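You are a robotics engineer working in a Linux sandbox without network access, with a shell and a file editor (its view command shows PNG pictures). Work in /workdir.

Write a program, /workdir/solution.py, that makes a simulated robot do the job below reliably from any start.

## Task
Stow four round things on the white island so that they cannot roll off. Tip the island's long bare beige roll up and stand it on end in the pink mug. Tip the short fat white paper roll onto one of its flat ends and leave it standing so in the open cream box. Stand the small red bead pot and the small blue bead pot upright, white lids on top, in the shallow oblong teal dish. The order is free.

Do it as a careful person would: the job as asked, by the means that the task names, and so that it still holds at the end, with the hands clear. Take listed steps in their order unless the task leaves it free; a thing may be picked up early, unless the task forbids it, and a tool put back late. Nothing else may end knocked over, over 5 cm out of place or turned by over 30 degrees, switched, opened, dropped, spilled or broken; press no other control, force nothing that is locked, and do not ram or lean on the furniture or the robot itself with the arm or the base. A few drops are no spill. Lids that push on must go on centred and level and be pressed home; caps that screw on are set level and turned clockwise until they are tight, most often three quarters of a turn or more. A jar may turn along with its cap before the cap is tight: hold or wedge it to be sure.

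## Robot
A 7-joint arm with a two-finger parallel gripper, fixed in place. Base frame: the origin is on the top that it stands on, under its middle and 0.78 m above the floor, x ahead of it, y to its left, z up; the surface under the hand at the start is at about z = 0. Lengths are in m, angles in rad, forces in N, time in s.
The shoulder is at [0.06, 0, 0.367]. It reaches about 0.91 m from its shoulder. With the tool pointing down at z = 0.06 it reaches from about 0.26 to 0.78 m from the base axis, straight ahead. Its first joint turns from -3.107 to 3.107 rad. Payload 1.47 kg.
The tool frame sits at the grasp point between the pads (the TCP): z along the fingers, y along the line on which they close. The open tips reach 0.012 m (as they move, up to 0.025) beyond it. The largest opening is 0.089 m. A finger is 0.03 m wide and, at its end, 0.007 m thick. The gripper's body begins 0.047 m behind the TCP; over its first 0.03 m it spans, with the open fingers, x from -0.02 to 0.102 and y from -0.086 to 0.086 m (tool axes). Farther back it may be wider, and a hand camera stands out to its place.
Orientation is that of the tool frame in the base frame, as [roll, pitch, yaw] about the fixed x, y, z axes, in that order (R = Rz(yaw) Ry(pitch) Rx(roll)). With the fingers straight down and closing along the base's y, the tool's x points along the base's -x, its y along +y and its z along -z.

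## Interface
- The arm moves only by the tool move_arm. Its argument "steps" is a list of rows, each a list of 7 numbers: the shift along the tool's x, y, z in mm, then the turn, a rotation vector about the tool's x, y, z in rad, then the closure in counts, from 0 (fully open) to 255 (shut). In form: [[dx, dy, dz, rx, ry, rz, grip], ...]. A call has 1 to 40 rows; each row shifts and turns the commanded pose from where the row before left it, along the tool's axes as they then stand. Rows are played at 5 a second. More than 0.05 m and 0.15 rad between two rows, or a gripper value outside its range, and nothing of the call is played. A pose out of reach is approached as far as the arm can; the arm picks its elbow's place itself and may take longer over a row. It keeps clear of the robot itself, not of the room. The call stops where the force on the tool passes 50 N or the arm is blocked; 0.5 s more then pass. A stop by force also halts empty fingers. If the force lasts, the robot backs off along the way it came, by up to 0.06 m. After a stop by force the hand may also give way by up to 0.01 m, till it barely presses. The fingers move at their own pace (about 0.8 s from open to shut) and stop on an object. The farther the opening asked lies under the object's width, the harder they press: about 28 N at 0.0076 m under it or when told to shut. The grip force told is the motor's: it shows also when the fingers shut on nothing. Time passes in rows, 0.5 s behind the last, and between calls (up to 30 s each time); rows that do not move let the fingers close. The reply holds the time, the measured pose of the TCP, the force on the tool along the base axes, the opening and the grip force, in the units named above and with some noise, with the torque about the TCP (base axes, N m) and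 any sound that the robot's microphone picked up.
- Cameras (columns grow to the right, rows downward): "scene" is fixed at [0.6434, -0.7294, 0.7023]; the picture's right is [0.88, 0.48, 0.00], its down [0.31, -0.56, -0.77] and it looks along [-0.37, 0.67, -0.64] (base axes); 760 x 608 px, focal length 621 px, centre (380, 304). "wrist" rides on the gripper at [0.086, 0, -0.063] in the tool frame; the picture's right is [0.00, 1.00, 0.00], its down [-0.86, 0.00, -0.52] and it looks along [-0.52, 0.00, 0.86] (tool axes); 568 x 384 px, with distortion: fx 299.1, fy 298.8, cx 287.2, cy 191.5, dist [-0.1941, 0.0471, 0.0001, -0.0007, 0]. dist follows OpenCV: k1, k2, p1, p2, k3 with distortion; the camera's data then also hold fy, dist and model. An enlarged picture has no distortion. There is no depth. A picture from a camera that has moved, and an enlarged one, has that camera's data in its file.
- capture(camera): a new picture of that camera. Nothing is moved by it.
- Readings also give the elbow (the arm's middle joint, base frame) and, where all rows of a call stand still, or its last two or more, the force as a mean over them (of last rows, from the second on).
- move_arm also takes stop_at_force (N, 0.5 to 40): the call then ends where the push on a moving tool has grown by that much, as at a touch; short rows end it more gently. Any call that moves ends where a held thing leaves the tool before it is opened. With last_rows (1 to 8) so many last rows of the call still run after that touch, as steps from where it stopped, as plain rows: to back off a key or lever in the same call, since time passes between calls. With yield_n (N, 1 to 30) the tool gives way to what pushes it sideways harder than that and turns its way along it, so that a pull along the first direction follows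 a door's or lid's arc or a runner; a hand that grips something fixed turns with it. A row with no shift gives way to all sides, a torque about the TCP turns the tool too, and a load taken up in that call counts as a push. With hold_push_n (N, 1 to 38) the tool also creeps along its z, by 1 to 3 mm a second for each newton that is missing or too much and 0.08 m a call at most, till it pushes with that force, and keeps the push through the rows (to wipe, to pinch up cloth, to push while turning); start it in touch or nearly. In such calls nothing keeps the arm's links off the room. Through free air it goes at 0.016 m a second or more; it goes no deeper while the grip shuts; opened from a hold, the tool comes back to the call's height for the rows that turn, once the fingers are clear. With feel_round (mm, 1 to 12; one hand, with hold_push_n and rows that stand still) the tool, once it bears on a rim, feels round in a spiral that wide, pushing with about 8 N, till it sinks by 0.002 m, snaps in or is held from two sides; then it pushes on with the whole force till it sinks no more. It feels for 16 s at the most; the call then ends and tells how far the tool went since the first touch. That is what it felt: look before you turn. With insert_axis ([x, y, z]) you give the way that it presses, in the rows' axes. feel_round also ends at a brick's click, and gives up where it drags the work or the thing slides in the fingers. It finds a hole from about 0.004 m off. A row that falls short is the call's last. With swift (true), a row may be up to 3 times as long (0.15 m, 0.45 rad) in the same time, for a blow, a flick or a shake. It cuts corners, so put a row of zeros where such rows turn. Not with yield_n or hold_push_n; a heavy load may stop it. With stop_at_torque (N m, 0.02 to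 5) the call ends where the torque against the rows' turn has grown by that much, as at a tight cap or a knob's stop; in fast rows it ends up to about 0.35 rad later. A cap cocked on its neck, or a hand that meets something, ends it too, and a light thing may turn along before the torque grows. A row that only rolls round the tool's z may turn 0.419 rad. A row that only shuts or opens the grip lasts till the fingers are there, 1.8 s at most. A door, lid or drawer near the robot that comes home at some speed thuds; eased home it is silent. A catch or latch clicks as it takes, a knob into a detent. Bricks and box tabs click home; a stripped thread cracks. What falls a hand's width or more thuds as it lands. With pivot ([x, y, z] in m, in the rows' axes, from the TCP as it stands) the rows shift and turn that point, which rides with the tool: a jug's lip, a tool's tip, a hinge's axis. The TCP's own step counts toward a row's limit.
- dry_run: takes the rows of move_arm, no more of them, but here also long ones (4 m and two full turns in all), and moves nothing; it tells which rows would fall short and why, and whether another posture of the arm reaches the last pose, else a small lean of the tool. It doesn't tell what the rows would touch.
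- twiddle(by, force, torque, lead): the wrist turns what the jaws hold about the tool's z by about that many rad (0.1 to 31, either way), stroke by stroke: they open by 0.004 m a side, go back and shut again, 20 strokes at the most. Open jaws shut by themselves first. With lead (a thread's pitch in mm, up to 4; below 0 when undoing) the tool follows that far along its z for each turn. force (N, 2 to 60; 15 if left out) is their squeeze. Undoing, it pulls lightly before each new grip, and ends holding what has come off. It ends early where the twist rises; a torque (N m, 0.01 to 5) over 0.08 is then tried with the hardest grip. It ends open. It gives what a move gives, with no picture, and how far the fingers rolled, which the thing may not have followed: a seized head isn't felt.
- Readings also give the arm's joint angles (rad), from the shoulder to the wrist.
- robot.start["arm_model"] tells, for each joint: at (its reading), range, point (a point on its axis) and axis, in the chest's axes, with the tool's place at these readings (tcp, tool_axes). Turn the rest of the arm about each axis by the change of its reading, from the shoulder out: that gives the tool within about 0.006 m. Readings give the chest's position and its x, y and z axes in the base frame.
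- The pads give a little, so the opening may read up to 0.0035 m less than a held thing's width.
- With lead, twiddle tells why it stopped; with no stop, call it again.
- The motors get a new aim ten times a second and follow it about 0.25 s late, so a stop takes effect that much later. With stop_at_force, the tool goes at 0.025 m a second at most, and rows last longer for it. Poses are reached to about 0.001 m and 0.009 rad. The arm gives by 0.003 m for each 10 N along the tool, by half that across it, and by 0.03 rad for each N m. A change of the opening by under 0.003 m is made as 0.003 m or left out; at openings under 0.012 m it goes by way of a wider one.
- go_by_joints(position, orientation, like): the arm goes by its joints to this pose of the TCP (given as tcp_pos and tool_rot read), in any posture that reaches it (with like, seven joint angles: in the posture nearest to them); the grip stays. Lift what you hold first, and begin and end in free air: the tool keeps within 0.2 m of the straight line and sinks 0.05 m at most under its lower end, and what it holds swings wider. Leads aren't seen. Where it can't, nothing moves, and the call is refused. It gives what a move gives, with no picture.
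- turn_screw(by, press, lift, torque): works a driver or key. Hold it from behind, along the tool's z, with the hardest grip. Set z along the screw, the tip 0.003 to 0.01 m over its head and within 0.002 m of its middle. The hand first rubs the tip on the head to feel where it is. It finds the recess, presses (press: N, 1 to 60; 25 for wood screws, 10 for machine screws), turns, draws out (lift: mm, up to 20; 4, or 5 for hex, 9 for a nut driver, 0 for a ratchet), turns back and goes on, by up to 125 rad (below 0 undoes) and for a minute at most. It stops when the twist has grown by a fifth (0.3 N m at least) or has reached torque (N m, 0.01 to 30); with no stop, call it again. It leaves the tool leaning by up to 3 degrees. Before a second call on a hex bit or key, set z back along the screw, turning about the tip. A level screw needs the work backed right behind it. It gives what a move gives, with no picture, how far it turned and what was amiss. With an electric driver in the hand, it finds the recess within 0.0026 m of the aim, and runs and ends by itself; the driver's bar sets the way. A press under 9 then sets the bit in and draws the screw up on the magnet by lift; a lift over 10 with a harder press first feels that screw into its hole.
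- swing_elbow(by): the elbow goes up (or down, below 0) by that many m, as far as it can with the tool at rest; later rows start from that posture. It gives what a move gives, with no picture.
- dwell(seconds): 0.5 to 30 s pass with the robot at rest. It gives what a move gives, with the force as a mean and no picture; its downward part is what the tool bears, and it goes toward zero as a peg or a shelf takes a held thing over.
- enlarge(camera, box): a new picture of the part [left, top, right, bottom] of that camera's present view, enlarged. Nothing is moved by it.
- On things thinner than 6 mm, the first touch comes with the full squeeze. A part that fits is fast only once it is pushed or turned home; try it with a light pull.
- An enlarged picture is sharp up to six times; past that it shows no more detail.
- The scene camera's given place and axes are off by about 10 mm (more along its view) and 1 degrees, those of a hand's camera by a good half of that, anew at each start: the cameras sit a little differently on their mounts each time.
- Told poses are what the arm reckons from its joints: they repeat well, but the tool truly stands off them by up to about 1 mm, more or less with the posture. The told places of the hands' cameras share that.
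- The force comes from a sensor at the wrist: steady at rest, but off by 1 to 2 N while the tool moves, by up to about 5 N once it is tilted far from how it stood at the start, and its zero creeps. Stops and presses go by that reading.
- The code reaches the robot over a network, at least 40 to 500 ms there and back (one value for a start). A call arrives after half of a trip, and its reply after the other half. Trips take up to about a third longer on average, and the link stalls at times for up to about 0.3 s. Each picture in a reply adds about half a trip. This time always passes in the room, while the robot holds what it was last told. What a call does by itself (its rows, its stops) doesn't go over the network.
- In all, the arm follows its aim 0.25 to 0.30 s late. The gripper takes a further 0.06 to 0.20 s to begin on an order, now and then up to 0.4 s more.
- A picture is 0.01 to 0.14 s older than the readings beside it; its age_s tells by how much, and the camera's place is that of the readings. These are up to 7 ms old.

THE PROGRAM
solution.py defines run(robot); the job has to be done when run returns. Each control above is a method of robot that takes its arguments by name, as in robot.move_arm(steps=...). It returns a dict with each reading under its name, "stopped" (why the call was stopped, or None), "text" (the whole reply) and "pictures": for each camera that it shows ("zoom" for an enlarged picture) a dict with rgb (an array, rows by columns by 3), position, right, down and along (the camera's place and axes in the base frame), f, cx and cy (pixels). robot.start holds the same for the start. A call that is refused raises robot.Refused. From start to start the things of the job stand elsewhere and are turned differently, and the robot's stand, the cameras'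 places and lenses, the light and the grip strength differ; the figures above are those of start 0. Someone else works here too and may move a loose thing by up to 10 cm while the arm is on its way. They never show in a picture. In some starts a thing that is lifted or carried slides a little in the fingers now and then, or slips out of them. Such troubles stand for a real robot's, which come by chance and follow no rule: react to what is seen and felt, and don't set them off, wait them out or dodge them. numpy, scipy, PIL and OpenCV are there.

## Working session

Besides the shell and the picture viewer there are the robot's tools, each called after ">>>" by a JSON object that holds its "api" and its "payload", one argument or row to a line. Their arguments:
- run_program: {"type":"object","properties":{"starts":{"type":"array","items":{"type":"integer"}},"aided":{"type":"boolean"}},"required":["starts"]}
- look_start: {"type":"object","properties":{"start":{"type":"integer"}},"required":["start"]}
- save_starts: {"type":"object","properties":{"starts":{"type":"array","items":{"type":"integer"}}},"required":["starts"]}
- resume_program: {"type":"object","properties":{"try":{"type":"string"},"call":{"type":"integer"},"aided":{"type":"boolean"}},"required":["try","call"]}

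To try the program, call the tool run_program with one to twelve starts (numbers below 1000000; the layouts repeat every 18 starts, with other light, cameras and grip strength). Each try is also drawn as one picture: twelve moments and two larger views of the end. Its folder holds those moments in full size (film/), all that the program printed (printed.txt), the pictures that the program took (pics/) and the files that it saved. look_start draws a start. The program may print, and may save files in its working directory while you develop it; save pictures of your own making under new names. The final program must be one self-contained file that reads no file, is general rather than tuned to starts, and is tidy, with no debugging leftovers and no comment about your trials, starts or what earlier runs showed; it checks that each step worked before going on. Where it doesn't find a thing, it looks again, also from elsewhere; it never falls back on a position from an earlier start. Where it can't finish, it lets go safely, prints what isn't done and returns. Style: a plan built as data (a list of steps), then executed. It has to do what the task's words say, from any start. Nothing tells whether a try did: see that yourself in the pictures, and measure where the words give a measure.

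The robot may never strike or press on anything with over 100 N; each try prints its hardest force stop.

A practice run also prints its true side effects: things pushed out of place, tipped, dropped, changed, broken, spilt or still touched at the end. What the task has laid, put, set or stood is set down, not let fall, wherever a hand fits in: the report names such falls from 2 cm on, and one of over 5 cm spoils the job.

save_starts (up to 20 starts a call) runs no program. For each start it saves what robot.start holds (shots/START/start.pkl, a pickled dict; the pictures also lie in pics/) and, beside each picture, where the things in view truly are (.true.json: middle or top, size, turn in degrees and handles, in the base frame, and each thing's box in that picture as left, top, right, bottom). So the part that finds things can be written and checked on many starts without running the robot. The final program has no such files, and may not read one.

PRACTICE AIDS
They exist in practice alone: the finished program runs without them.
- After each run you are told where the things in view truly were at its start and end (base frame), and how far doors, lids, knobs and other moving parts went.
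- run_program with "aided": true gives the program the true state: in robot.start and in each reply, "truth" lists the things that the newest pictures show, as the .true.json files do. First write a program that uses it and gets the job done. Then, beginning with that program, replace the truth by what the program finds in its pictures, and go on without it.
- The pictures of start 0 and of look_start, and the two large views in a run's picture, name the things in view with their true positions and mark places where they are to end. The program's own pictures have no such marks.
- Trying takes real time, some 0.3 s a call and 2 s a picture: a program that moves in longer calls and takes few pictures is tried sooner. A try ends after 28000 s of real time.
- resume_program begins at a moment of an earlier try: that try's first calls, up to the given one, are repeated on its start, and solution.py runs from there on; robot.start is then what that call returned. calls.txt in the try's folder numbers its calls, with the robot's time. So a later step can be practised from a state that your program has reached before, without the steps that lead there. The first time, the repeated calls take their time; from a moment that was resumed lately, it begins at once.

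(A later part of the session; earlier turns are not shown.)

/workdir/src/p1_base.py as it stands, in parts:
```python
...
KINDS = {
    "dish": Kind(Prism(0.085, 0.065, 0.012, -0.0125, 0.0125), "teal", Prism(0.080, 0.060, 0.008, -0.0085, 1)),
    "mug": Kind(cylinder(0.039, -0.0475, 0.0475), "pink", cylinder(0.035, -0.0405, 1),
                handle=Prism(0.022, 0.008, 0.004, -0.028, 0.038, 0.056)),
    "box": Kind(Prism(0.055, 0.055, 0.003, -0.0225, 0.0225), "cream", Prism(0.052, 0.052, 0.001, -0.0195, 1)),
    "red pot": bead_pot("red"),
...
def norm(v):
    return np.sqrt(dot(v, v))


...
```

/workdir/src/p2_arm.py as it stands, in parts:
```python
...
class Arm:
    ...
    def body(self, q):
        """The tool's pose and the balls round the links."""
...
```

View /workdir/pics/sheet1.png

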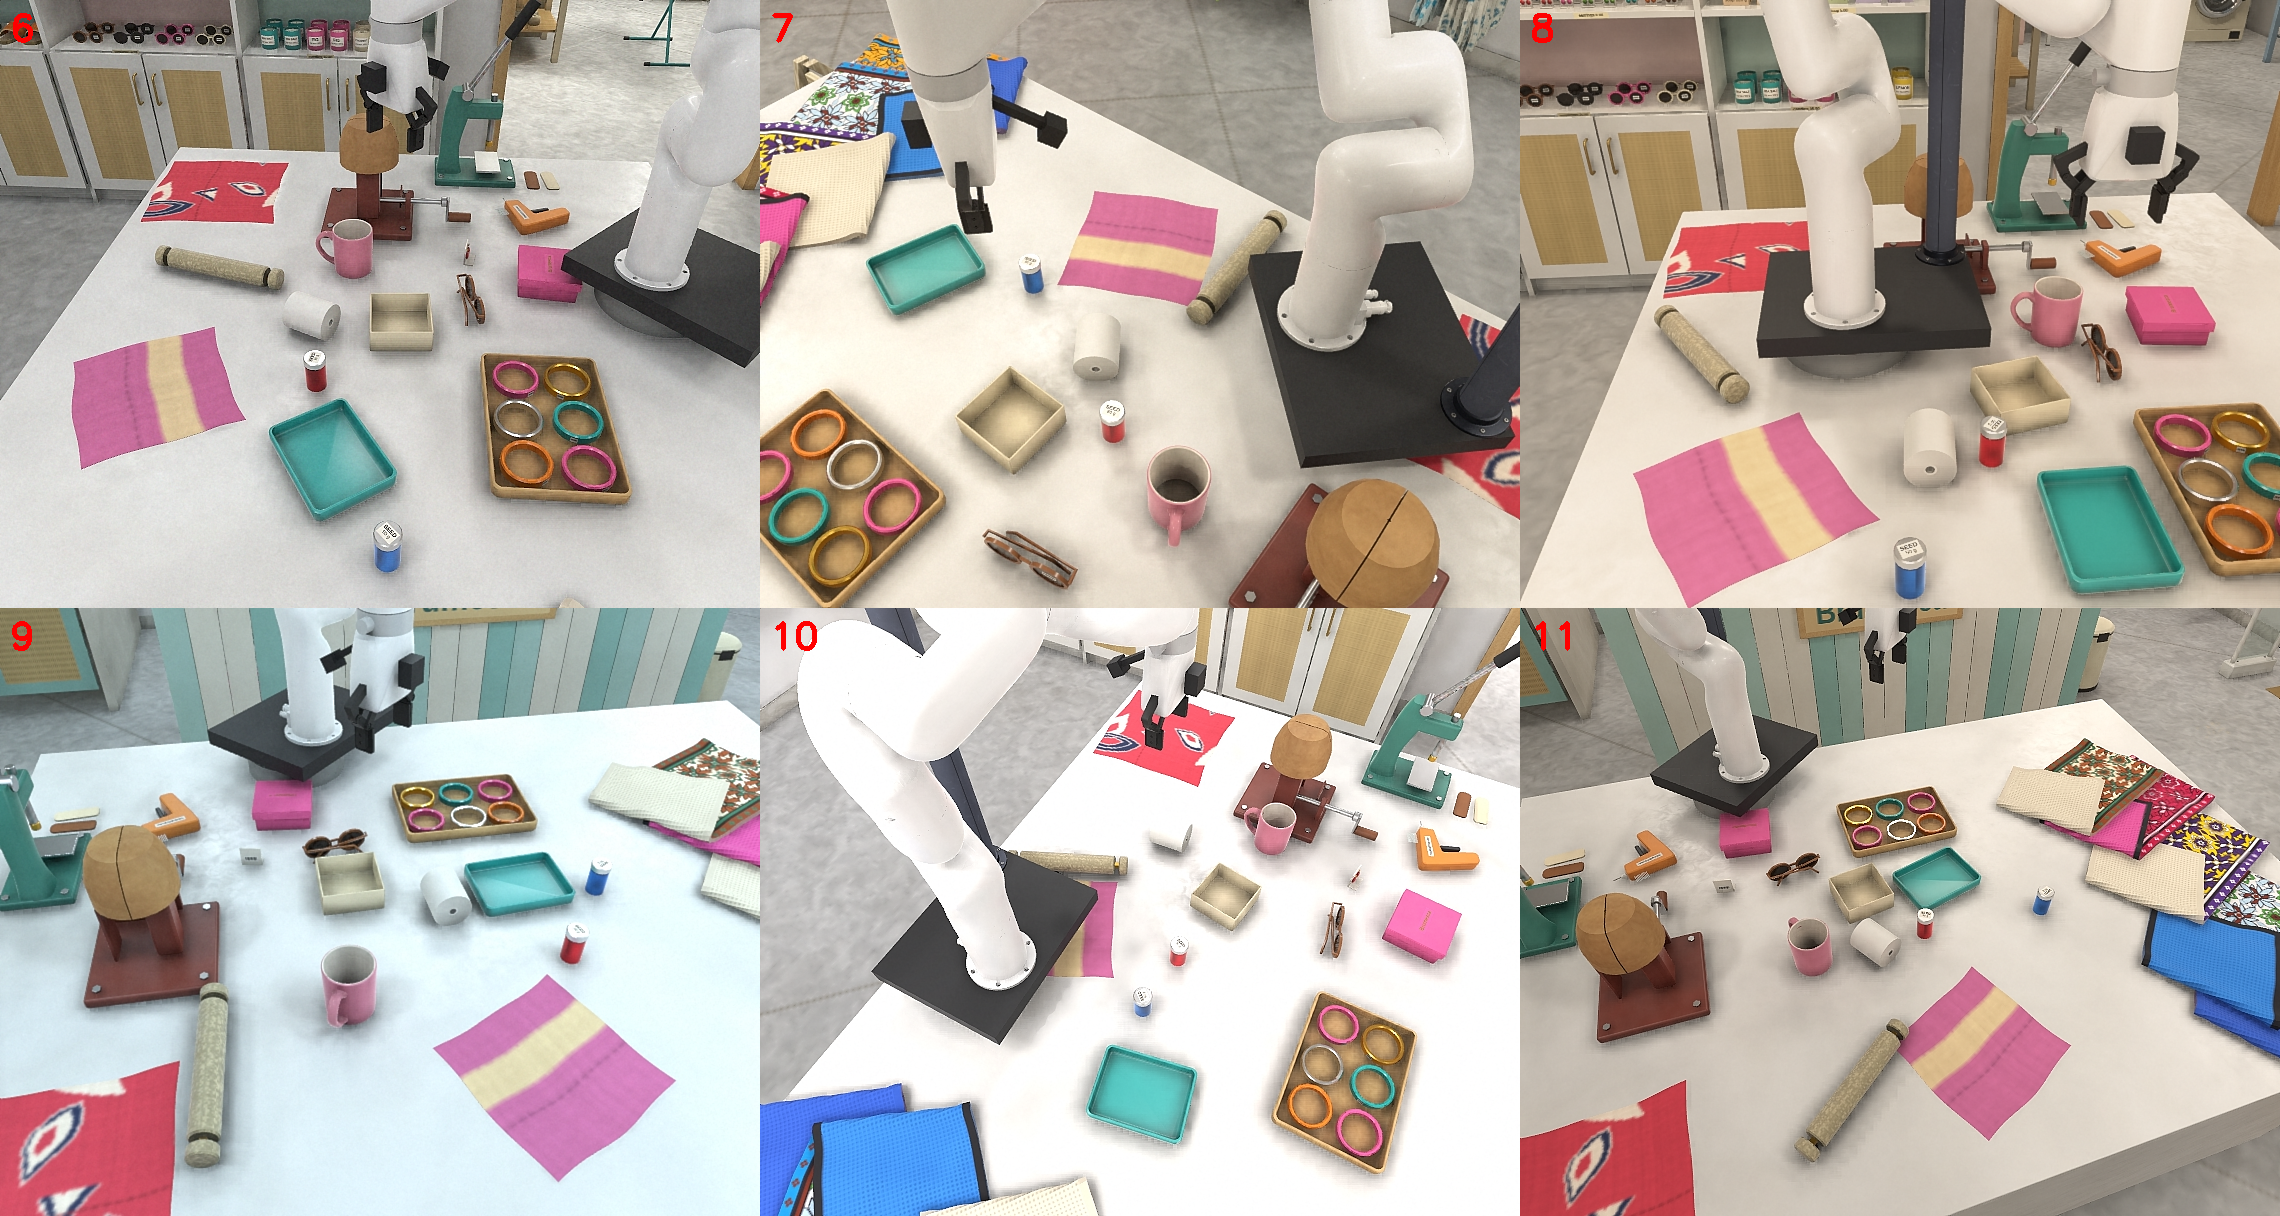

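```bash
cd /workdir; ls pics; cat > dev/data.py <<'E'
import pickle,glob,numpy as np
RUNS=[f'runs/007_start{i}' for i in range(12)]+[f'runs/008_start{i}' for i in range(30,36)]
def load(i):
    return pickle.load(open('/workdir/'+RUNS[i]+'/out.pkl','rb'))
def code(*parts):
    G={}
    src=''.join(open(f).read() for f in sorted(glob.glob('/workdir/src/p*.py')) if not parts or f.split('/')[-1][:2] in parts)
    open('/tmp/built.py','w').write(src)
    import importlib.util,sys
    spec=importlib.util.spec_from_file_location('built','/tmp/built.py'); m=importlib.util.module_from_spec(spec); sys.modules['built']=m; spec.loader.exec_module(m)
    return m
def truths(lists):
    """name -> pose (4x4), from several truth lists."""
    seen={}
    for l in lists:
        for t in l: seen.setdefault((t['name'],tuple(t['centre'])),t)
    ts=list(seen.values())
    lids=[t['centre'][:2] for t in ts if t['name']=='small gift box lid']
    out={}
    def pose(c,x,z):
        z=np.array(z,float); y=np.cross(z,x); y/=np.linalg.norm(y); T=np.eye(4); T[:3,:3]=np.stack([np.cross(y,z),y,z],1); T[:3,3]=c; return T
    pots=None
    for l in lists:
        p=[t for t in l if t['name']=='sealed bead pot']
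        if len(p)==2: pots=p; break
    for t in ts:
        if 'yaw' not in t: continue
        a=np.radians(t['yaw']); d=np.array([np.cos(a),np.sin(a),0]); c=np.array(t['centre'],float); n=t['name']
        if n=='bracelet roll': out['long roll']=pose(c,[0,0,1],d)
        if n=='till roll': out['paper roll']=pose(c,[0,0,1],d)
        if n=='mug': c=c-0.019*d; c[2]=0.0475; out['mug']=pose(c,d,[0,0,1])
        if n=='sorting dish': c[2]=0.0125; out['dish']=pose(c,d,[0,0,1])
        if n=='small gift box' and not any(np.hypot(*(c[:2]-l))<0.02 for l in lids): c[2]=0.0225; out['box']=pose(c,d,[0,0,1])
    if pots:
        for n,t in zip(('red pot','blue pot'),pots): out[n]=pose(t['centre'],[1,0,0],[0,0,1])
    return out,ts
E
python3 - <<'E'
import sys; sys.path.insert(0,'/workdir/dev')
from data import *
import cv2
for i in (8,):
    s,out=load(i)
    ims=[p['rgb'] for c,p,q,t in out if c=='wrist']
    sh=np.vstack([np.hstack(ims[k:k+3]) for k in (0,3,6)])
    cv2.imwrite('/workdir/pics/w.png',sh[...,::-1])
E
```

```text
a.png
b.png
sheet0.png
sheet1.png
sheet2.png
```

View /workdir/pics/w.png

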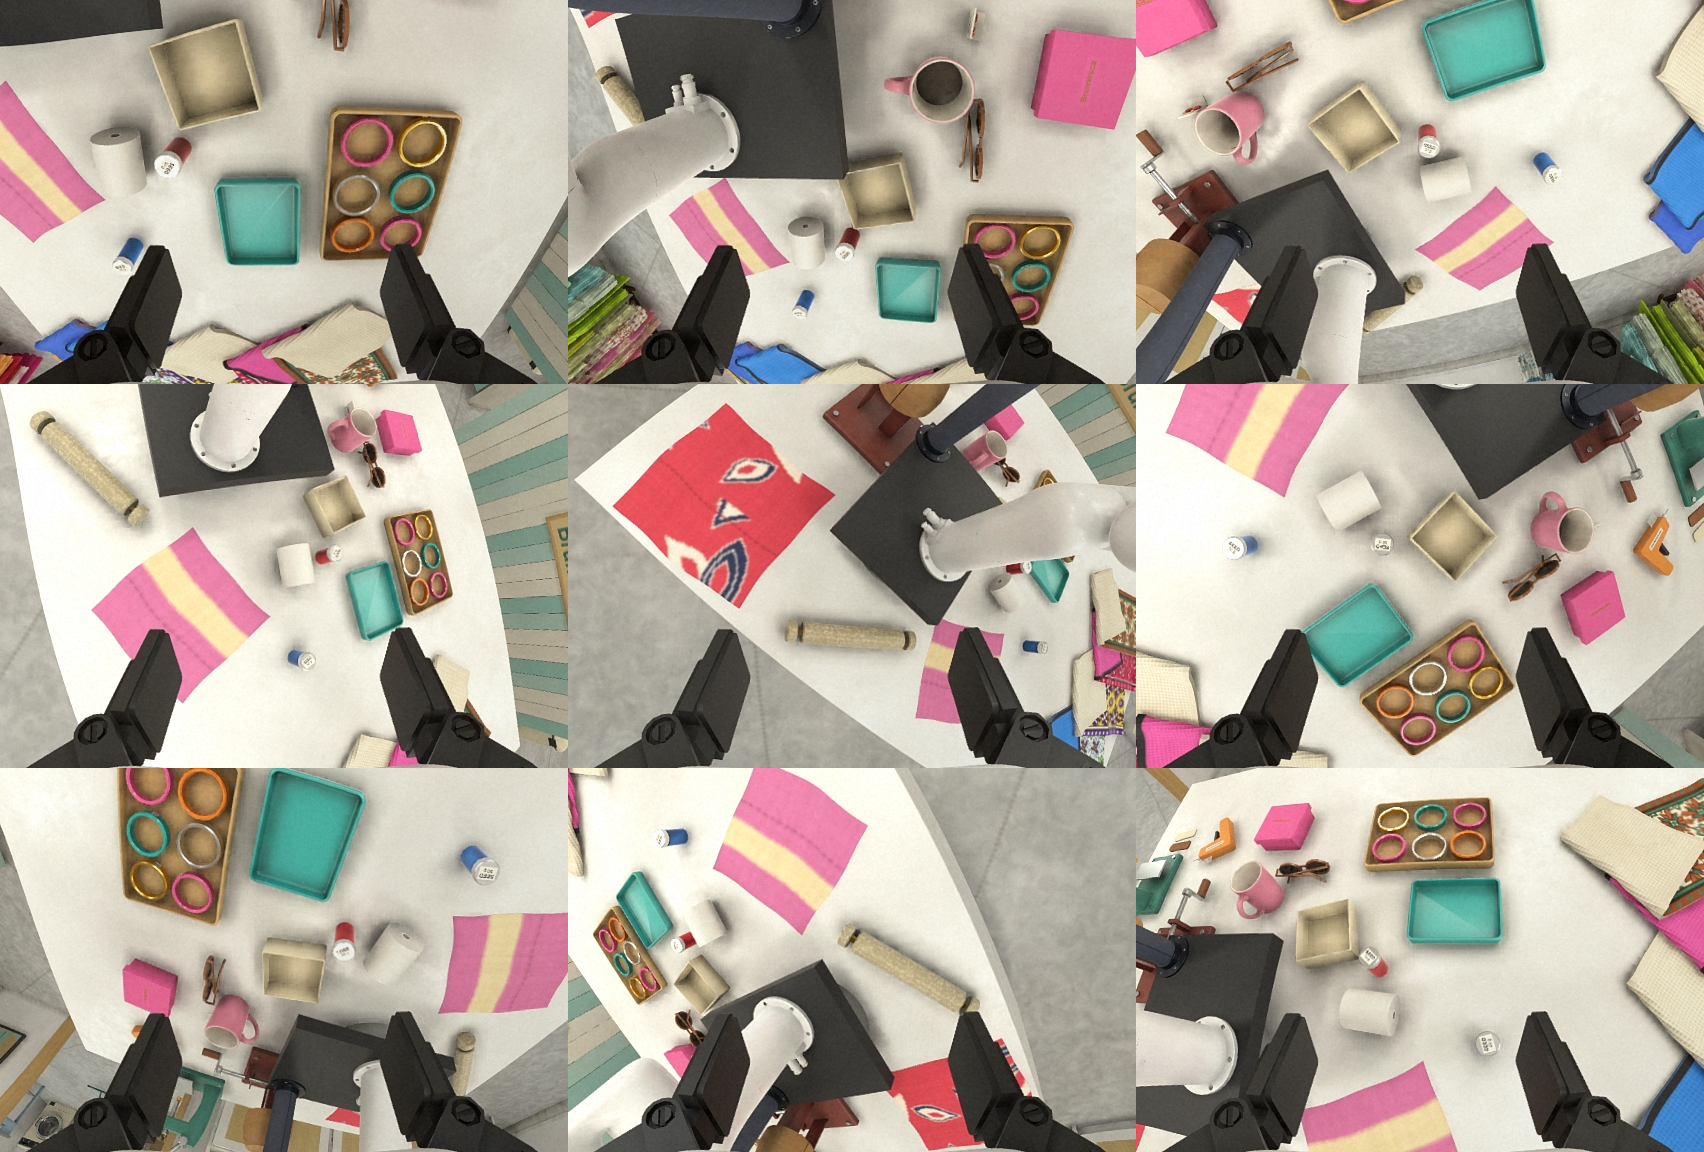

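```bash
cd /workdir; python3 - <<'E'
import pickle,numpy as np,cv2
o=pickle.load(open('runs/003_start12/out.pkl','rb'))
print(type(o),len(o))
def show(x,d=0):
    if isinstance(x,dict):
        if 'rgb' in x: print(' '*d,{k:(np.round(v,3) if k not in('rgb','model') else getattr(v,'shape',v)) for k,v in x.items()}); ims.append(x['rgb'])
        else:
            for k,v in x.items():
                if isinstance(v,(dict,)): show(v,d+1)
    elif isinstance(x,(list,tuple)):
        for v in x: show(v,d+1)
ims=[]
show(o)
ims=[cv2.resize(i,(int(i.shape[1]*384/i.shape[0]),384)) for i in ims]
ims=[np.pad(i,((0,0),(0,568-i.shape[1]),(0,0))) for i in ims][:12]
while len(ims)%3: ims.append(ims[0]*0)
cv2.imwrite('pics/w.png',np.vstack([np.hstack(ims[k:k+3]) for k in range(0,len(ims),3)])[...,::-1])
E
```

```text
<class 'list'> 24
   {'position': array([ 0.809, -1.   ,  0.688]), 'right': array([0.892, 0.452, 0.   ]), 'down': array([ 0.286, -0.564, -0.775]), 'along': array([-0.35 ,  0.691, -0.632]), 'f': np.float64(1505.0), 'cx': np.float64(347.3), 'cy': np.float64(-31.5), 'age_s': np.float64(0.047), 'rgb': (608, 760, 3)}
   {'position': array([ 0.809, -1.   ,  0.688]), 'right': array([0.892, 0.452, 0.   ]), 'down': array([ 0.286, -0.564, -0.775]), 'along': array([-0.35 ,  0.691, -0.632]), 'f': np.float64(3628.2), 'cx': np.float64(1004.3), 'cy': np.float64(168.3), 'age_s': np.float64(0.027), 'rgb': (608, 760, 3)}
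   {'position': array([ 0.809, -1.   ,  0.688]), 'right': array([0.892, 0.452, 0.   ]), 'down': array([ 0.286, -0.564, -0.775]), 'along': array([-0.35 ,  0.691, -0.632]), 'f': np.float64(4884.1), 'cx': np.float64(-365.4), 'cy': np.float64(66.5), 'age_s': np.float64(0.044), 'rgb': (608, 760, 3)}
   {'position': array([ 0.809, -1.   ,  0.688]), 'right': array([0.892, 0.452, 0.   ]), 'down': array([ 0.286, -0.564, -0.775]), 'along': array([-0.35 ,  0.691, -0.632]), 'f': np.float64(4189.2), 'cx': np.float64(57.2), 'cy': np.float64(382.4), 'age_s': np.float64(0.025), 'rgb': (608, 760, 3)}
   {'position': array([ 0.809, -1.   ,  0.688]), 'right': array([0.892, 0.452, 0.   ]), 'down': array([ 0.286, -0.564, -0.775]), 'along': array([-0.35 ,  0.691, -0.632]), 'f': np.float64(5461.7), 'cx': np.float64(441.3), 'cy': np.float64(-178.2), 'age_s': np.float64(0.029), 'rgb': (608, 760, 3)}
   {'position': array([ 0.809, -1.   ,  0.688]), 'right': array([0.892, 0.452, 0.   ]), 'down': array([ 0.286, -0.564, -0.775]), 'along': array([-0.35 ,  0.691, -0.632]), 'f': np.float64(3277.0), 'cx': np.float64(-480.5), 'cy': np.float64(593.3), 'age_s': np.float64(0.032), 'rgb': (608, 760, 3)}
   {'position': array([ 0.809, -1.   ,  0.688]), 'right': array([0.892, 0.452, 0.   ]), 'down': array([ 0.286, -0.564, -0.775]), 'along': array([-0.35 ,  0.691, -0.632]), 'f': np.float64(6156.9), 'cx': np.float64(-1416.4), 'cy': np.float64(359.3), 'age_s': np.float64(0.036), 'rgb': (608, 760, 3)}
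   {'position': array([ 0.809, -1.   ,  0.688]), 'right': array([0.892, 0.452, 0.   ]), 'down': array([ 0.286, -0.564, -0.775]), 'along': array([-0.35 ,  0.691, -0.632]), 'f': np.float64(1638.5), 'cx': np.float64(232.9), 'cy': np.float64(603.1), 'age_s': np.float64(0.052), 'rgb': (608, 760, 3)}
   {'position': array([ 0.809, -1.   ,  0.688]), 'right': array([0.892, 0.452, 0.   ]), 'down': array([ 0.286, -0.564, -0.775]), 'along': array([-0.35 ,  0.691, -0.632]), 'f': np.float64(3005.6), 'cx': np.float64(125.9), 'cy': np.float64(643.5), 'age_s': np.float64(0.056), 'rgb': (608, 760, 3)}
   {'position': array([ 0.809, -1.   ,  0.688]), 'right': array([0.892, 0.452, 0.   ]), 'down': array([ 0.286, -0.564, -0.775]), 'along': array([-0.35 ,  0.691, -0.632]), 'f': np.float64(668.3), 'cx': np.float64(380.0), 'cy': np.float64(304.0), 'age_s': np.float64(0.026), 'rgb': (608, 760, 3)}
   {'position': array([ 0.809, -1.   ,  0.688]), 'right': array([0.892, 0.452, 0.   ]), 'down': array([ 0.286, -0.564, -0.775]), 'along': array([-0.35 ,  0.691, -0.632]), 'f': np.float64(3005.6), 'cx': np.float64(125.9), 'cy': np.float64(643.5), 'age_s': np.float64(0.043), 'rgb': (608, 760, 3)}
   {'position': array([ 0.512, -0.231,  0.188]), 'right': array([0.933, 0.359, 0.   ]), 'down': array([ 0.164, -0.426,  0.89 ]), 'along': array([ 0.32 , -0.831, -0.456]), 'f': np.float64(299.1), 'cx': np.float64(287.2), 'cy': np.float64(191.5), 'fy': np.float64(298.8), 'dist': array([-0.194,  0.047,  0.   , -0.001,  0.   ]), 'model': 'radial', 'age_s': np.float64(0.028), 'rgb': (384, 568, 3)}
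   {'position': array([ 0.809, -1.   ,  0.688]), 'right': array([0.892, 0.452, 0.   ]), 'down': array([ 0.286, -0.564, -0.775]), 'along': array([-0.35 ,  0.691, -0.632]), 'f': np.float64(3005.6), 'cx': np.float64(125.9), 'cy': np.float64(643.5), 'age_s': np.float64(0.043), 'rgb': (608, 760, 3)}
   {'position': array([ 0.512, -0.231,  0.188]), 'right': array([0.933, 0.359, 0.   ]), 'down': array([ 0.164, -0.426,  0.89 ]), 'along': array([ 0.32 , -0.83 , -0.456]), 'f': np.float64(299.1), 'cx': np.float64(287.2), 'cy': np.float64(191.5), 'fy': np.float64(298.8), 'dist': array([-0.194,  0.047,  0.   , -0.001,  0.   ]), 'model': 'radial', 'age_s': np.float64(0.038), 'rgb': (384, 568, 3)}
   {'position': array([ 0.809, -1.   ,  0.688]), 'right': array([0.892, 0.452, 0.   ]), 'down': array([ 0.286, -0.564, -0.775]), 'along': array([-0.35 ,  0.691, -0.632]), 'f': np.float64(3005.6), 'cx': np.float64(125.9), 'cy': np.float64(643.5), 'age_s': np.float64(0.031), 'rgb': (608, 760, 3)}
   {'position': array([ 0.512, -0.231,  0.188]), 'right': array([0.933, 0.359, 0.   ]), 'down': array([ 0.164, -0.426,  0.89 ]), 'along': array([ 0.32 , -0.831, -0.456]), 'f': np.float64(299.1), 'cx': np.float64(287.2), 'cy': np.float64(191.5), 'fy': np.float64(298.8), 'dist': array([-0.194,  0.047,  0.   , -0.001,  0.   ]), 'model': 'radial', 'age_s': np.float64(0.026), 'rgb': (384, 568, 3)}
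   {'position': array([ 0.809, -1.   ,  0.688]), 'right': array([0.892, 0.452, 0.   ]), 'down': array([ 0.286, -0.564, -0.775]), 'along': array([-0.35 ,  0.691, -0.632]), 'f': np.float64(3005.6), 'cx': np.float64(125.9), 'cy': np.float64(643.5), 'age_s': np.float64(0.052), 'rgb': (608, 760, 3)}
   {'position': array([ 0.512, -0.231,  0.188]), 'right': array([0.933, 0.359, 0.   ]), 'down': array([ 0.164, -0.426,  0.89 ]), 'along': array([ 0.32 , -0.831, -0.456]), 'f': np.float64(299.1), 'cx': np.float64(287.2), 'cy': np.float64(191.5), 'fy': np.float64(298.8), 'dist': array([-0.194,  0.047,  0.   , -0.001,  0.   ]), 'model': 'radial', 'age_s': np.float64(0.047), 'rgb': (384, 568, 3)}
   {'position': array([ 0.809, -1.   ,  0.688]), 'right': array([0.892, 0.452, 0.   ]), 'down': array([ 0.286, -0.564, -0.775]), 'along': array([-0.35 ,  0.691, -0.632]), 'f': np.float64(1638.5), 'cx': np.float64(232.9), 'cy': np.float64(603.1), 'age_s': np.float64(0.031), 'rgb': (608, 760, 3)}
   {'position': array([ 0.809, -1.   ,  0.688]), 'right': array([0.892, 0.452, 0.   ]), 'down': array([ 0.286, -0.564, -0.775]), 'along': array([-0.35 ,  0.691, -0.632]), 'f': np.float64(3005.6), 'cx': np.float64(125.9), 'cy': np.float64(643.5), 'age_s': np.float64(0.044), 'rgb': (608, 760, 3)}
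   {'position': array([ 0.809, -1.   ,  0.688]), 'right': array([0.892, 0.452, 0.   ]), 'down': array([ 0.286, -0.564, -0.775]), 'along': array([-0.35 ,  0.691, -0.632]), 'f': np.float64(668.3), 'cx': np.float64(380.0), 'cy': np.float64(304.0), 'age_s': np.float64(0.025), 'rgb': (608, 760, 3)}
   {'position': array([ 0.809, -1.   ,  0.688]), 'right': array([0.892, 0.452, 0.   ]), 'down': array([ 0.286, -0.564, -0.775]), 'along': array([-0.35 ,  0.691, -0.632]), 'f': np.float64(1638.5), 'cx': np.float64(232.9), 'cy': np.float64(603.1), 'age_s': np.float64(0.038), 'rgb': (608, 760, 3)}
   {'position': array([ 0.809, -1.   ,  0.688]), 'right': array([0.892, 0.452, 0.   ]), 'down': array([ 0.286, -0.564, -0.775]), 'along': array([-0.35 ,  0.691, -0.632]), 'f': np.float64(3005.6), 'cx': np.float64(125.9), 'cy': np.float64(643.5), 'age_s': np.float64(0.031), 'rgb': (608, 760, 3)}
   {'position': array([ 0.809, -1.   ,  0.688]), 'right': array([0.892, 0.452, 0.   ]), 'down': array([ 0.286, -0.564, -0.775]), 'along': array([-0.35 ,  0.691, -0.632]), 'f': np.float64(668.3), 'cx': np.float64(380.0), 'cy': np.float64(304.0), 'age_s': np.float64(0.035), 'rgb': (608, 760, 3)}
```

View /workdir/pics/w.png

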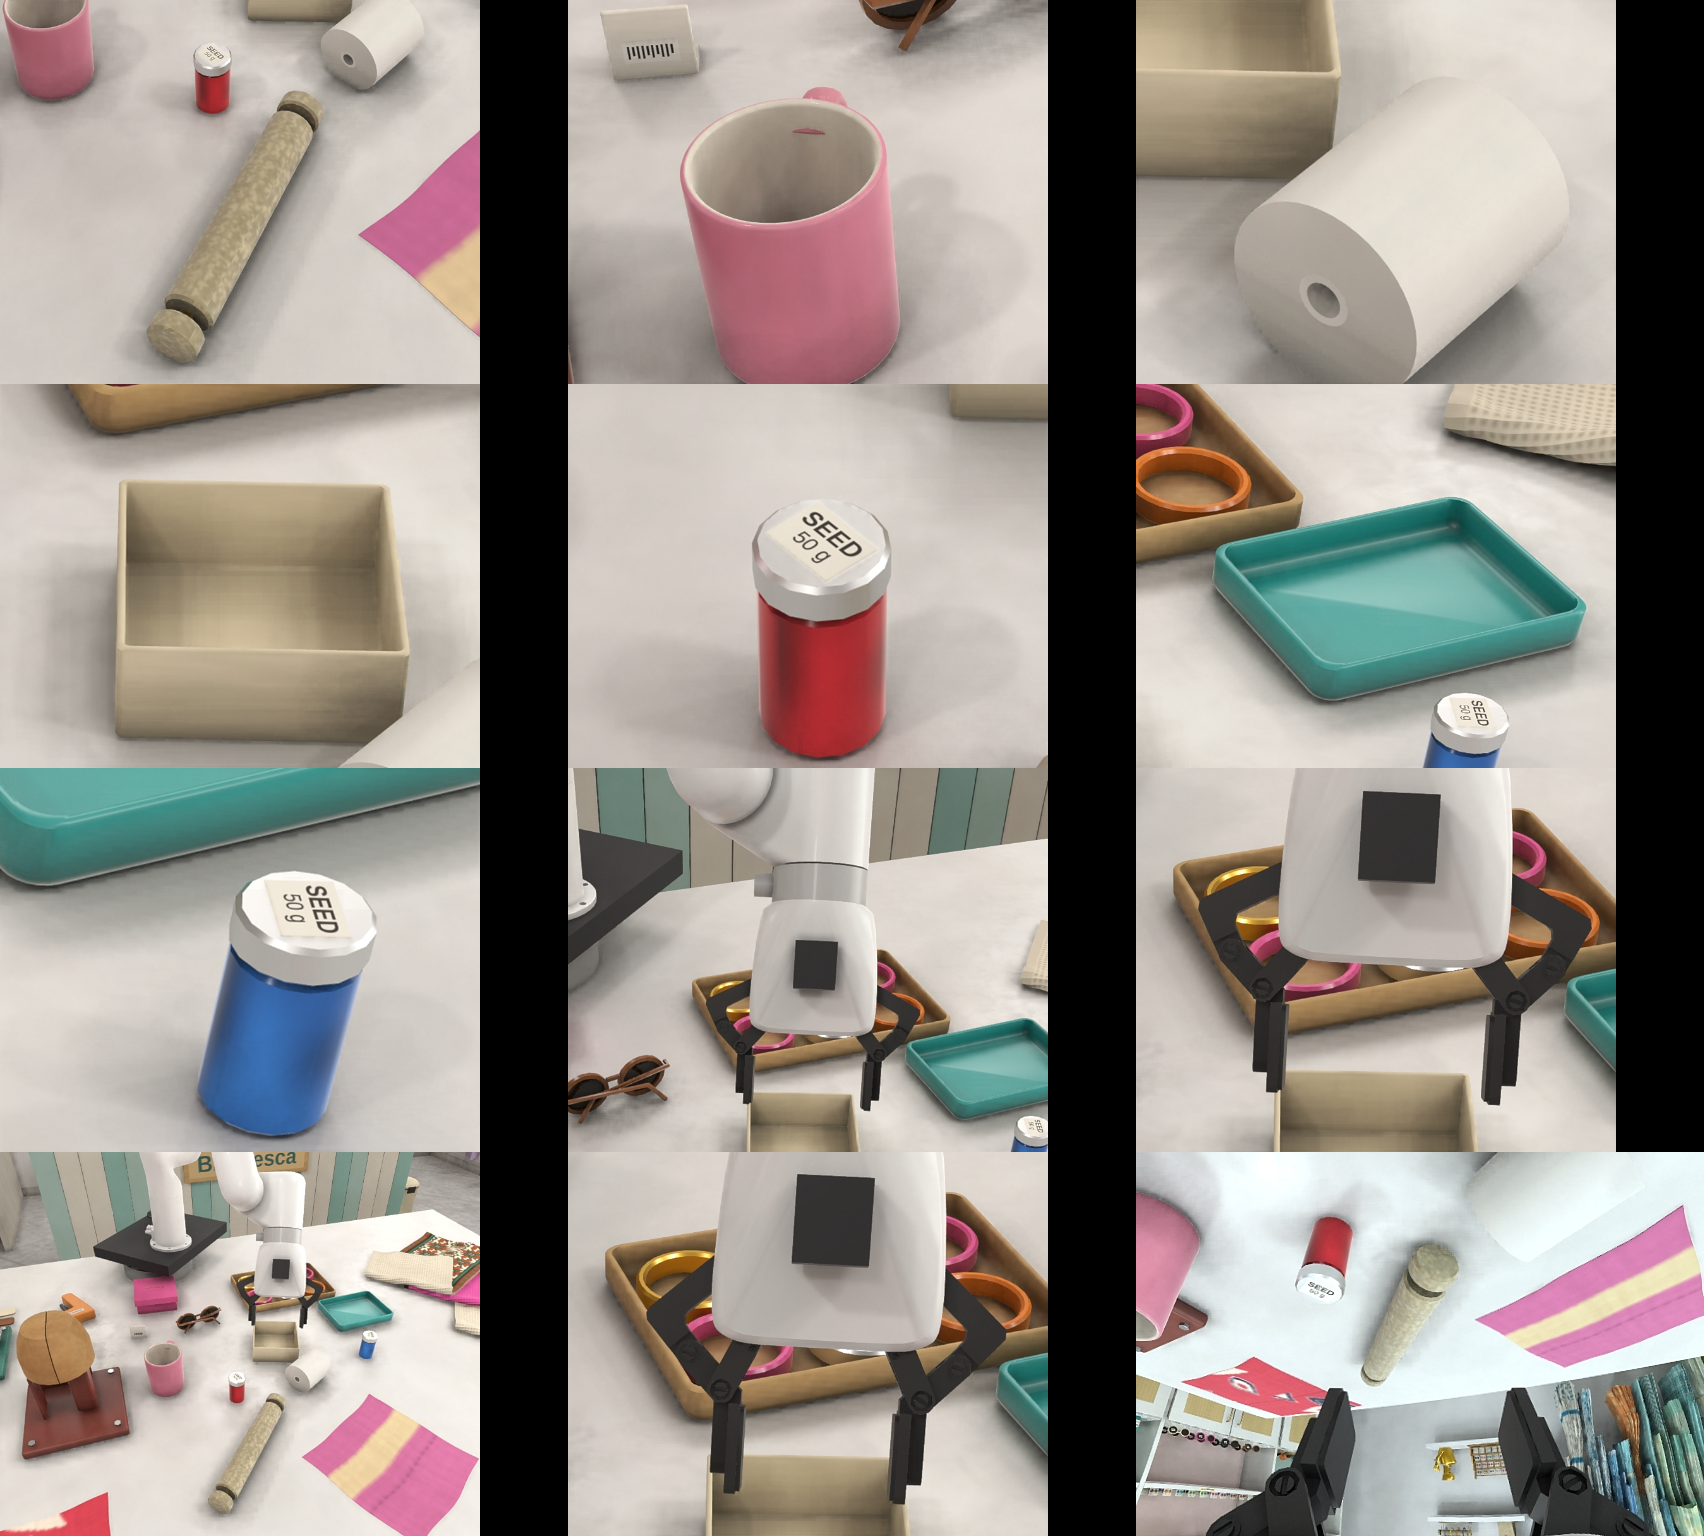

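```bash
cd /workdir; cat > dev/colstat.py <<'E'
import sys; sys.path.insert(0,'/workdir/dev')
from data import *
import cv2
m=code('p1','p2')
def proj(p,P):
    l=(P-p['position'])@np.stack([p['right'],p['down'],p['along']],1)
    x=l[:,:2]/l[:,2:]; r=(x**2).sum(1,keepdims=True); d=p.get('dist',np.zeros(5))
    return x*(1+d[0]*r+d[1]*r*r)*p['f']+[p['cx'],p['cy']], l[:,2], r[:,0]
def balance(rgb):
    im=rgb[::3,::3].reshape(-1,3).astype(np.float32)
    im=im[(im.max(1)<250)&(im.min(1)>70)]
    c=np.log(im/im.mean(1,keepdims=True)); g=np.zeros(3)
    for r in (0.15,0.08,0.04,0.03): g=np.median(c[np.abs(c-g).max(1)<r],axis=0)
    return np.exp(g)
D={}
for i in range(18):
    s,out=load(i); T,ts=truths([o[3] for o in out])
    print(i,np.round(balance(out[0][1]['rgb']),3),[np.round(balance(o[1]['rgb'])[[0,2]],2).tolist() for o in out if o[0]=='wrist'][:5])
    for c,p,q,t in out:
        if c!='wrist': continue
        im=cv2.GaussianBlur(p['rgb'].astype(np.float32),(0,0),1)/balance(p['rgb'])
        for n,P in T.items():
            e=p['position']-P[:3,3]; tilt=np.hypot(*e[:2])/np.linalg.norm(e)
            pts=P[:3,3][None]+np.random.randn(6,3)*0.002
            if n in('mug','red pot','blue pot'):
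                if tilt<0.65: continue
                pts=pts+np.r_[e[:2]/np.hypot(*e[:2]),0]*m.KINDS[n].body.corner-[0,0,0.005]
            if n in('dish','box'): pts=P[:3,3]+np.random.uniform(-1,1,(12,3))*[.035,.035,0]
            if n=='long roll': pts=P[:3,3]+np.random.uniform(-.09,.09,(12,1))*P[:3,2]+np.random.randn(12,3)*.004
            if n=='paper roll': pts=P[:3,3]+np.random.uniform(-.02,.02,(12,3))
            uv,z,r=proj(p,pts)
            ok=(z>0)&(r<2)&(uv[:,0]>5)&(uv[:,0]<560)&(uv[:,1]>5)&(uv[:,1]<245)
            D.setdefault(n,[]).extend(im[uv[ok,1].astype(int),uv[ok,0].astype(int)])
    if i in(0,3,5,9,10,16): D.setdefault('all',[]).extend((cv2.GaussianBlur(out[0][1]['rgb'].astype(np.float32),(0,0),1)/balance(out[0][1]['rgb']))[::4,::4].reshape(-1,3))
W=np.full((1000,1000,3),255,np.uint8)
col={'all':(200,200,200),'dish':(160,160,0),'mug':(200,100,255),'box':(0,200,255),'red pot':(0,0,200),'blue pot':(255,0,0),'long roll':(0,90,90),'paper roll':(0,0,0)}
for n in col:
    v=np.array(D[n]); S=v.max(1)+10
    a=(v[:,0]-0.5*(v[:,1]+v[:,2]))/S; b=0.866*(v[:,1]-v[:,2])/S
    for x,y in zip(a,b): cv2.circle(W,(int(500+550*x),int(500-550*y)),1,col[n],-1)
    h=np.degrees(np.arctan2(b,a)); h0=np.median(h); 
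    print(n,len(v),'hue',np.round(np.percentile(h,[5,16,50,84,95])),'sat',np.round(np.percentile(np.hypot(a,b),[5,16,50,84,95]),2),'val',np.round(np.percentile(v.max(1),[5,50,95])))
cv2.imwrite('pics/w.png',W)
E
python3 dev/colstat.py
```

```text
0 [1.031 0.994 0.975] [[1.0099999904632568, 0.9900000095367432], [1.0099999904632568, 0.9900000095367432], [1.0099999904632568, 0.9900000095367432], [1.0099999904632568, 1.0], [1.0099999904632568, 0.9900000095367432]]
1 [1.038 1.012 0.95 ] [[1.0499999523162842, 0.949999988079071], [1.0499999523162842, 0.949999988079071], [1.0499999523162842, 0.949999988079071], [1.0499999523162842, 0.949999988079071], [1.0499999523162842, 0.949999988079071]]
2 [0.967 1.01  1.022] [[0.9700000286102295, 1.0099999904632568], [0.9700000286102295, 1.0099999904632568], [0.9700000286102295, 1.0099999904632568], [0.9700000286102295, 1.0099999904632568], [0.9700000286102295, 1.0099999904632568]]
3 [1.007 1.006 0.986] [[1.0199999809265137, 0.9800000190734863], [1.0199999809265137, 0.9800000190734863], [1.0199999809265137, 0.9800000190734863], [1.0199999809265137, 0.9800000190734863], [1.0199999809265137, 0.9800000190734863]]
4 [1.019 1.006 0.976] [[0.9900000095367432, 1.0], [0.9800000190734863, 1.0], [0.9900000095367432, 1.0], [0.9800000190734863, 1.0], [0.9900000095367432, 1.0]]
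5 [1.031 1.014 0.954] [[1.059999942779541, 0.9300000071525574], [1.059999942779541, 0.9300000071525574], [1.059999942779541, 0.9300000071525574], [1.059999942779541, 0.9300000071525574], [1.059999942779541, 0.9300000071525574]]
6 [1.009 1.004 0.988] [[1.0299999713897705, 0.9700000286102295], [1.0299999713897705, 0.9700000286102295], [1.0299999713897705, 0.9700000286102295], [1.0299999713897705, 0.9700000286102295], [1.0199999809265137, 0.9700000286102295]]
7 [1.053 1.01  0.937] [[1.0399999618530273, 0.9399999976158142], [1.0399999618530273, 0.9399999976158142], [1.0399999618530273, 0.949999988079071], [1.0399999618530273, 0.9399999976158142], [1.0399999618530273, 0.9399999976158142]]
8 [1.072 1.007 0.921] [[1.0399999618530273, 0.949999988079071], [1.0399999618530273, 0.9399999976158142], [1.0399999618530273, 0.949999988079071], [1.0299999713897705, 0.949999988079071], [1.0399999618530273, 0.949999988079071]]
9 [0.938 1.016 1.046] [[1.0, 1.0099999904632568], [1.0, 1.0099999904632568], [1.0, 1.0099999904632568], [1.0, 1.0099999904632568], [1.0, 1.0099999904632568]]
10 [1.017 0.999 0.983] [[1.0399999618530273, 0.9599999785423279], [1.0399999618530273, 0.9599999785423279], [1.0399999618530273, 0.9599999785423279], [1.0399999618530273, 0.9599999785423279], [1.0399999618530273, 0.9599999785423279]]
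11 [1.05  1.005 0.945] [[1.0299999713897705, 0.9700000286102295], [1.0299999713897705, 0.9700000286102295], [1.0299999713897705, 0.9700000286102295], [1.0299999713897705, 0.9700000286102295], [1.0299999713897705, 0.9700000286102295]]
12 [1.044 1.013 0.943] [[1.0800000429153442, 0.9100000262260437], [1.0800000429153442, 0.9100000262260437], [1.0800000429153442, 0.9100000262260437], [1.0800000429153442, 0.9100000262260437], [1.0800000429153442, 0.9100000262260437]]
13 [1.025 1.006 0.969] [[1.0399999618530273, 0.949999988079071], [1.0399999618530273, 0.949999988079071], [1.0399999618530273, 0.949999988079071], [1.0299999713897705, 0.9599999785423279], [1.0399999618530273, 0.9599999785423279]]
14 [0.996 1.    1.004] [[0.9700000286102295, 1.0199999809265137], [0.9700000286102295, 1.0199999809265137], [0.9700000286102295, 1.0199999809265137], [0.9700000286102295, 1.0199999809265137], [0.9700000286102295, 1.0199999809265137]]
15 [0.978 1.011 1.011] [[1.0199999809265137, 0.9700000286102295], [1.0199999809265137, 0.9700000286102295], [1.0199999809265137, 0.9700000286102295], [1.0199999809265137, 0.9700000286102295], [1.0199999809265137, 0.9700000286102295]]
16 [1.051 1.013 0.936] [[1.0399999618530273, 0.9399999976158142], [1.0299999713897705, 0.9399999976158142], [1.0399999618530273, 0.9399999976158142], [1.0399999618530273, 0.9399999976158142], [1.0399999618530273, 0.9399999976158142]]
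17 [1.029 1.017 0.954] [[0.9599999785423279, 1.0099999904632568], [0.9599999785423279, 1.0099999904632568], [0.9599999785423279, 1.0099999904632568], [0.9599999785423279, 1.0099999904632568], [0.9599999785423279, 1.0199999809265137]]
all 173280 hue [-158. -146.   17.   68.  167.] sat [0.   0.01 0.02 0.32 0.5 ] val [ 74. 186. 258.]
dish 1421 hue [177. 178. 179. 179. 180.] sat [0.31 0.36 0.49 0.53 0.55] val [139. 174. 208.]
mug 293 hue [-17. -15. -14. -13. -12.] sat [0.29 0.33 0.34 0.35 0.35] val [122. 160. 192.]
box 1608 hue [41. 41. 42. 43. 44.] sat [0.16 0.16 0.18 0.2  0.21] val [124. 172. 218.]
red pot 290 hue [-3. -3. -2. -1. -1.] sat [0.28 0.5  0.62 0.66 0.67] val [ 96. 133. 179.]
blue pot 278 hue [-145. -144. -143. -141. -139.] sat [0.13 0.43 0.53 0.55 0.56] val [ 87. 139. 196.]
long roll 1161 hue [41. 43. 45. 46. 47.] sat [0.11 0.16 0.18 0.2  0.21] val [113. 162. 194.]
paper roll 1613 hue [ 19.  32.  46.  69. 114.] sat [0.   0.01 0.02 0.03 0.04] val [156. 212. 246.]
```

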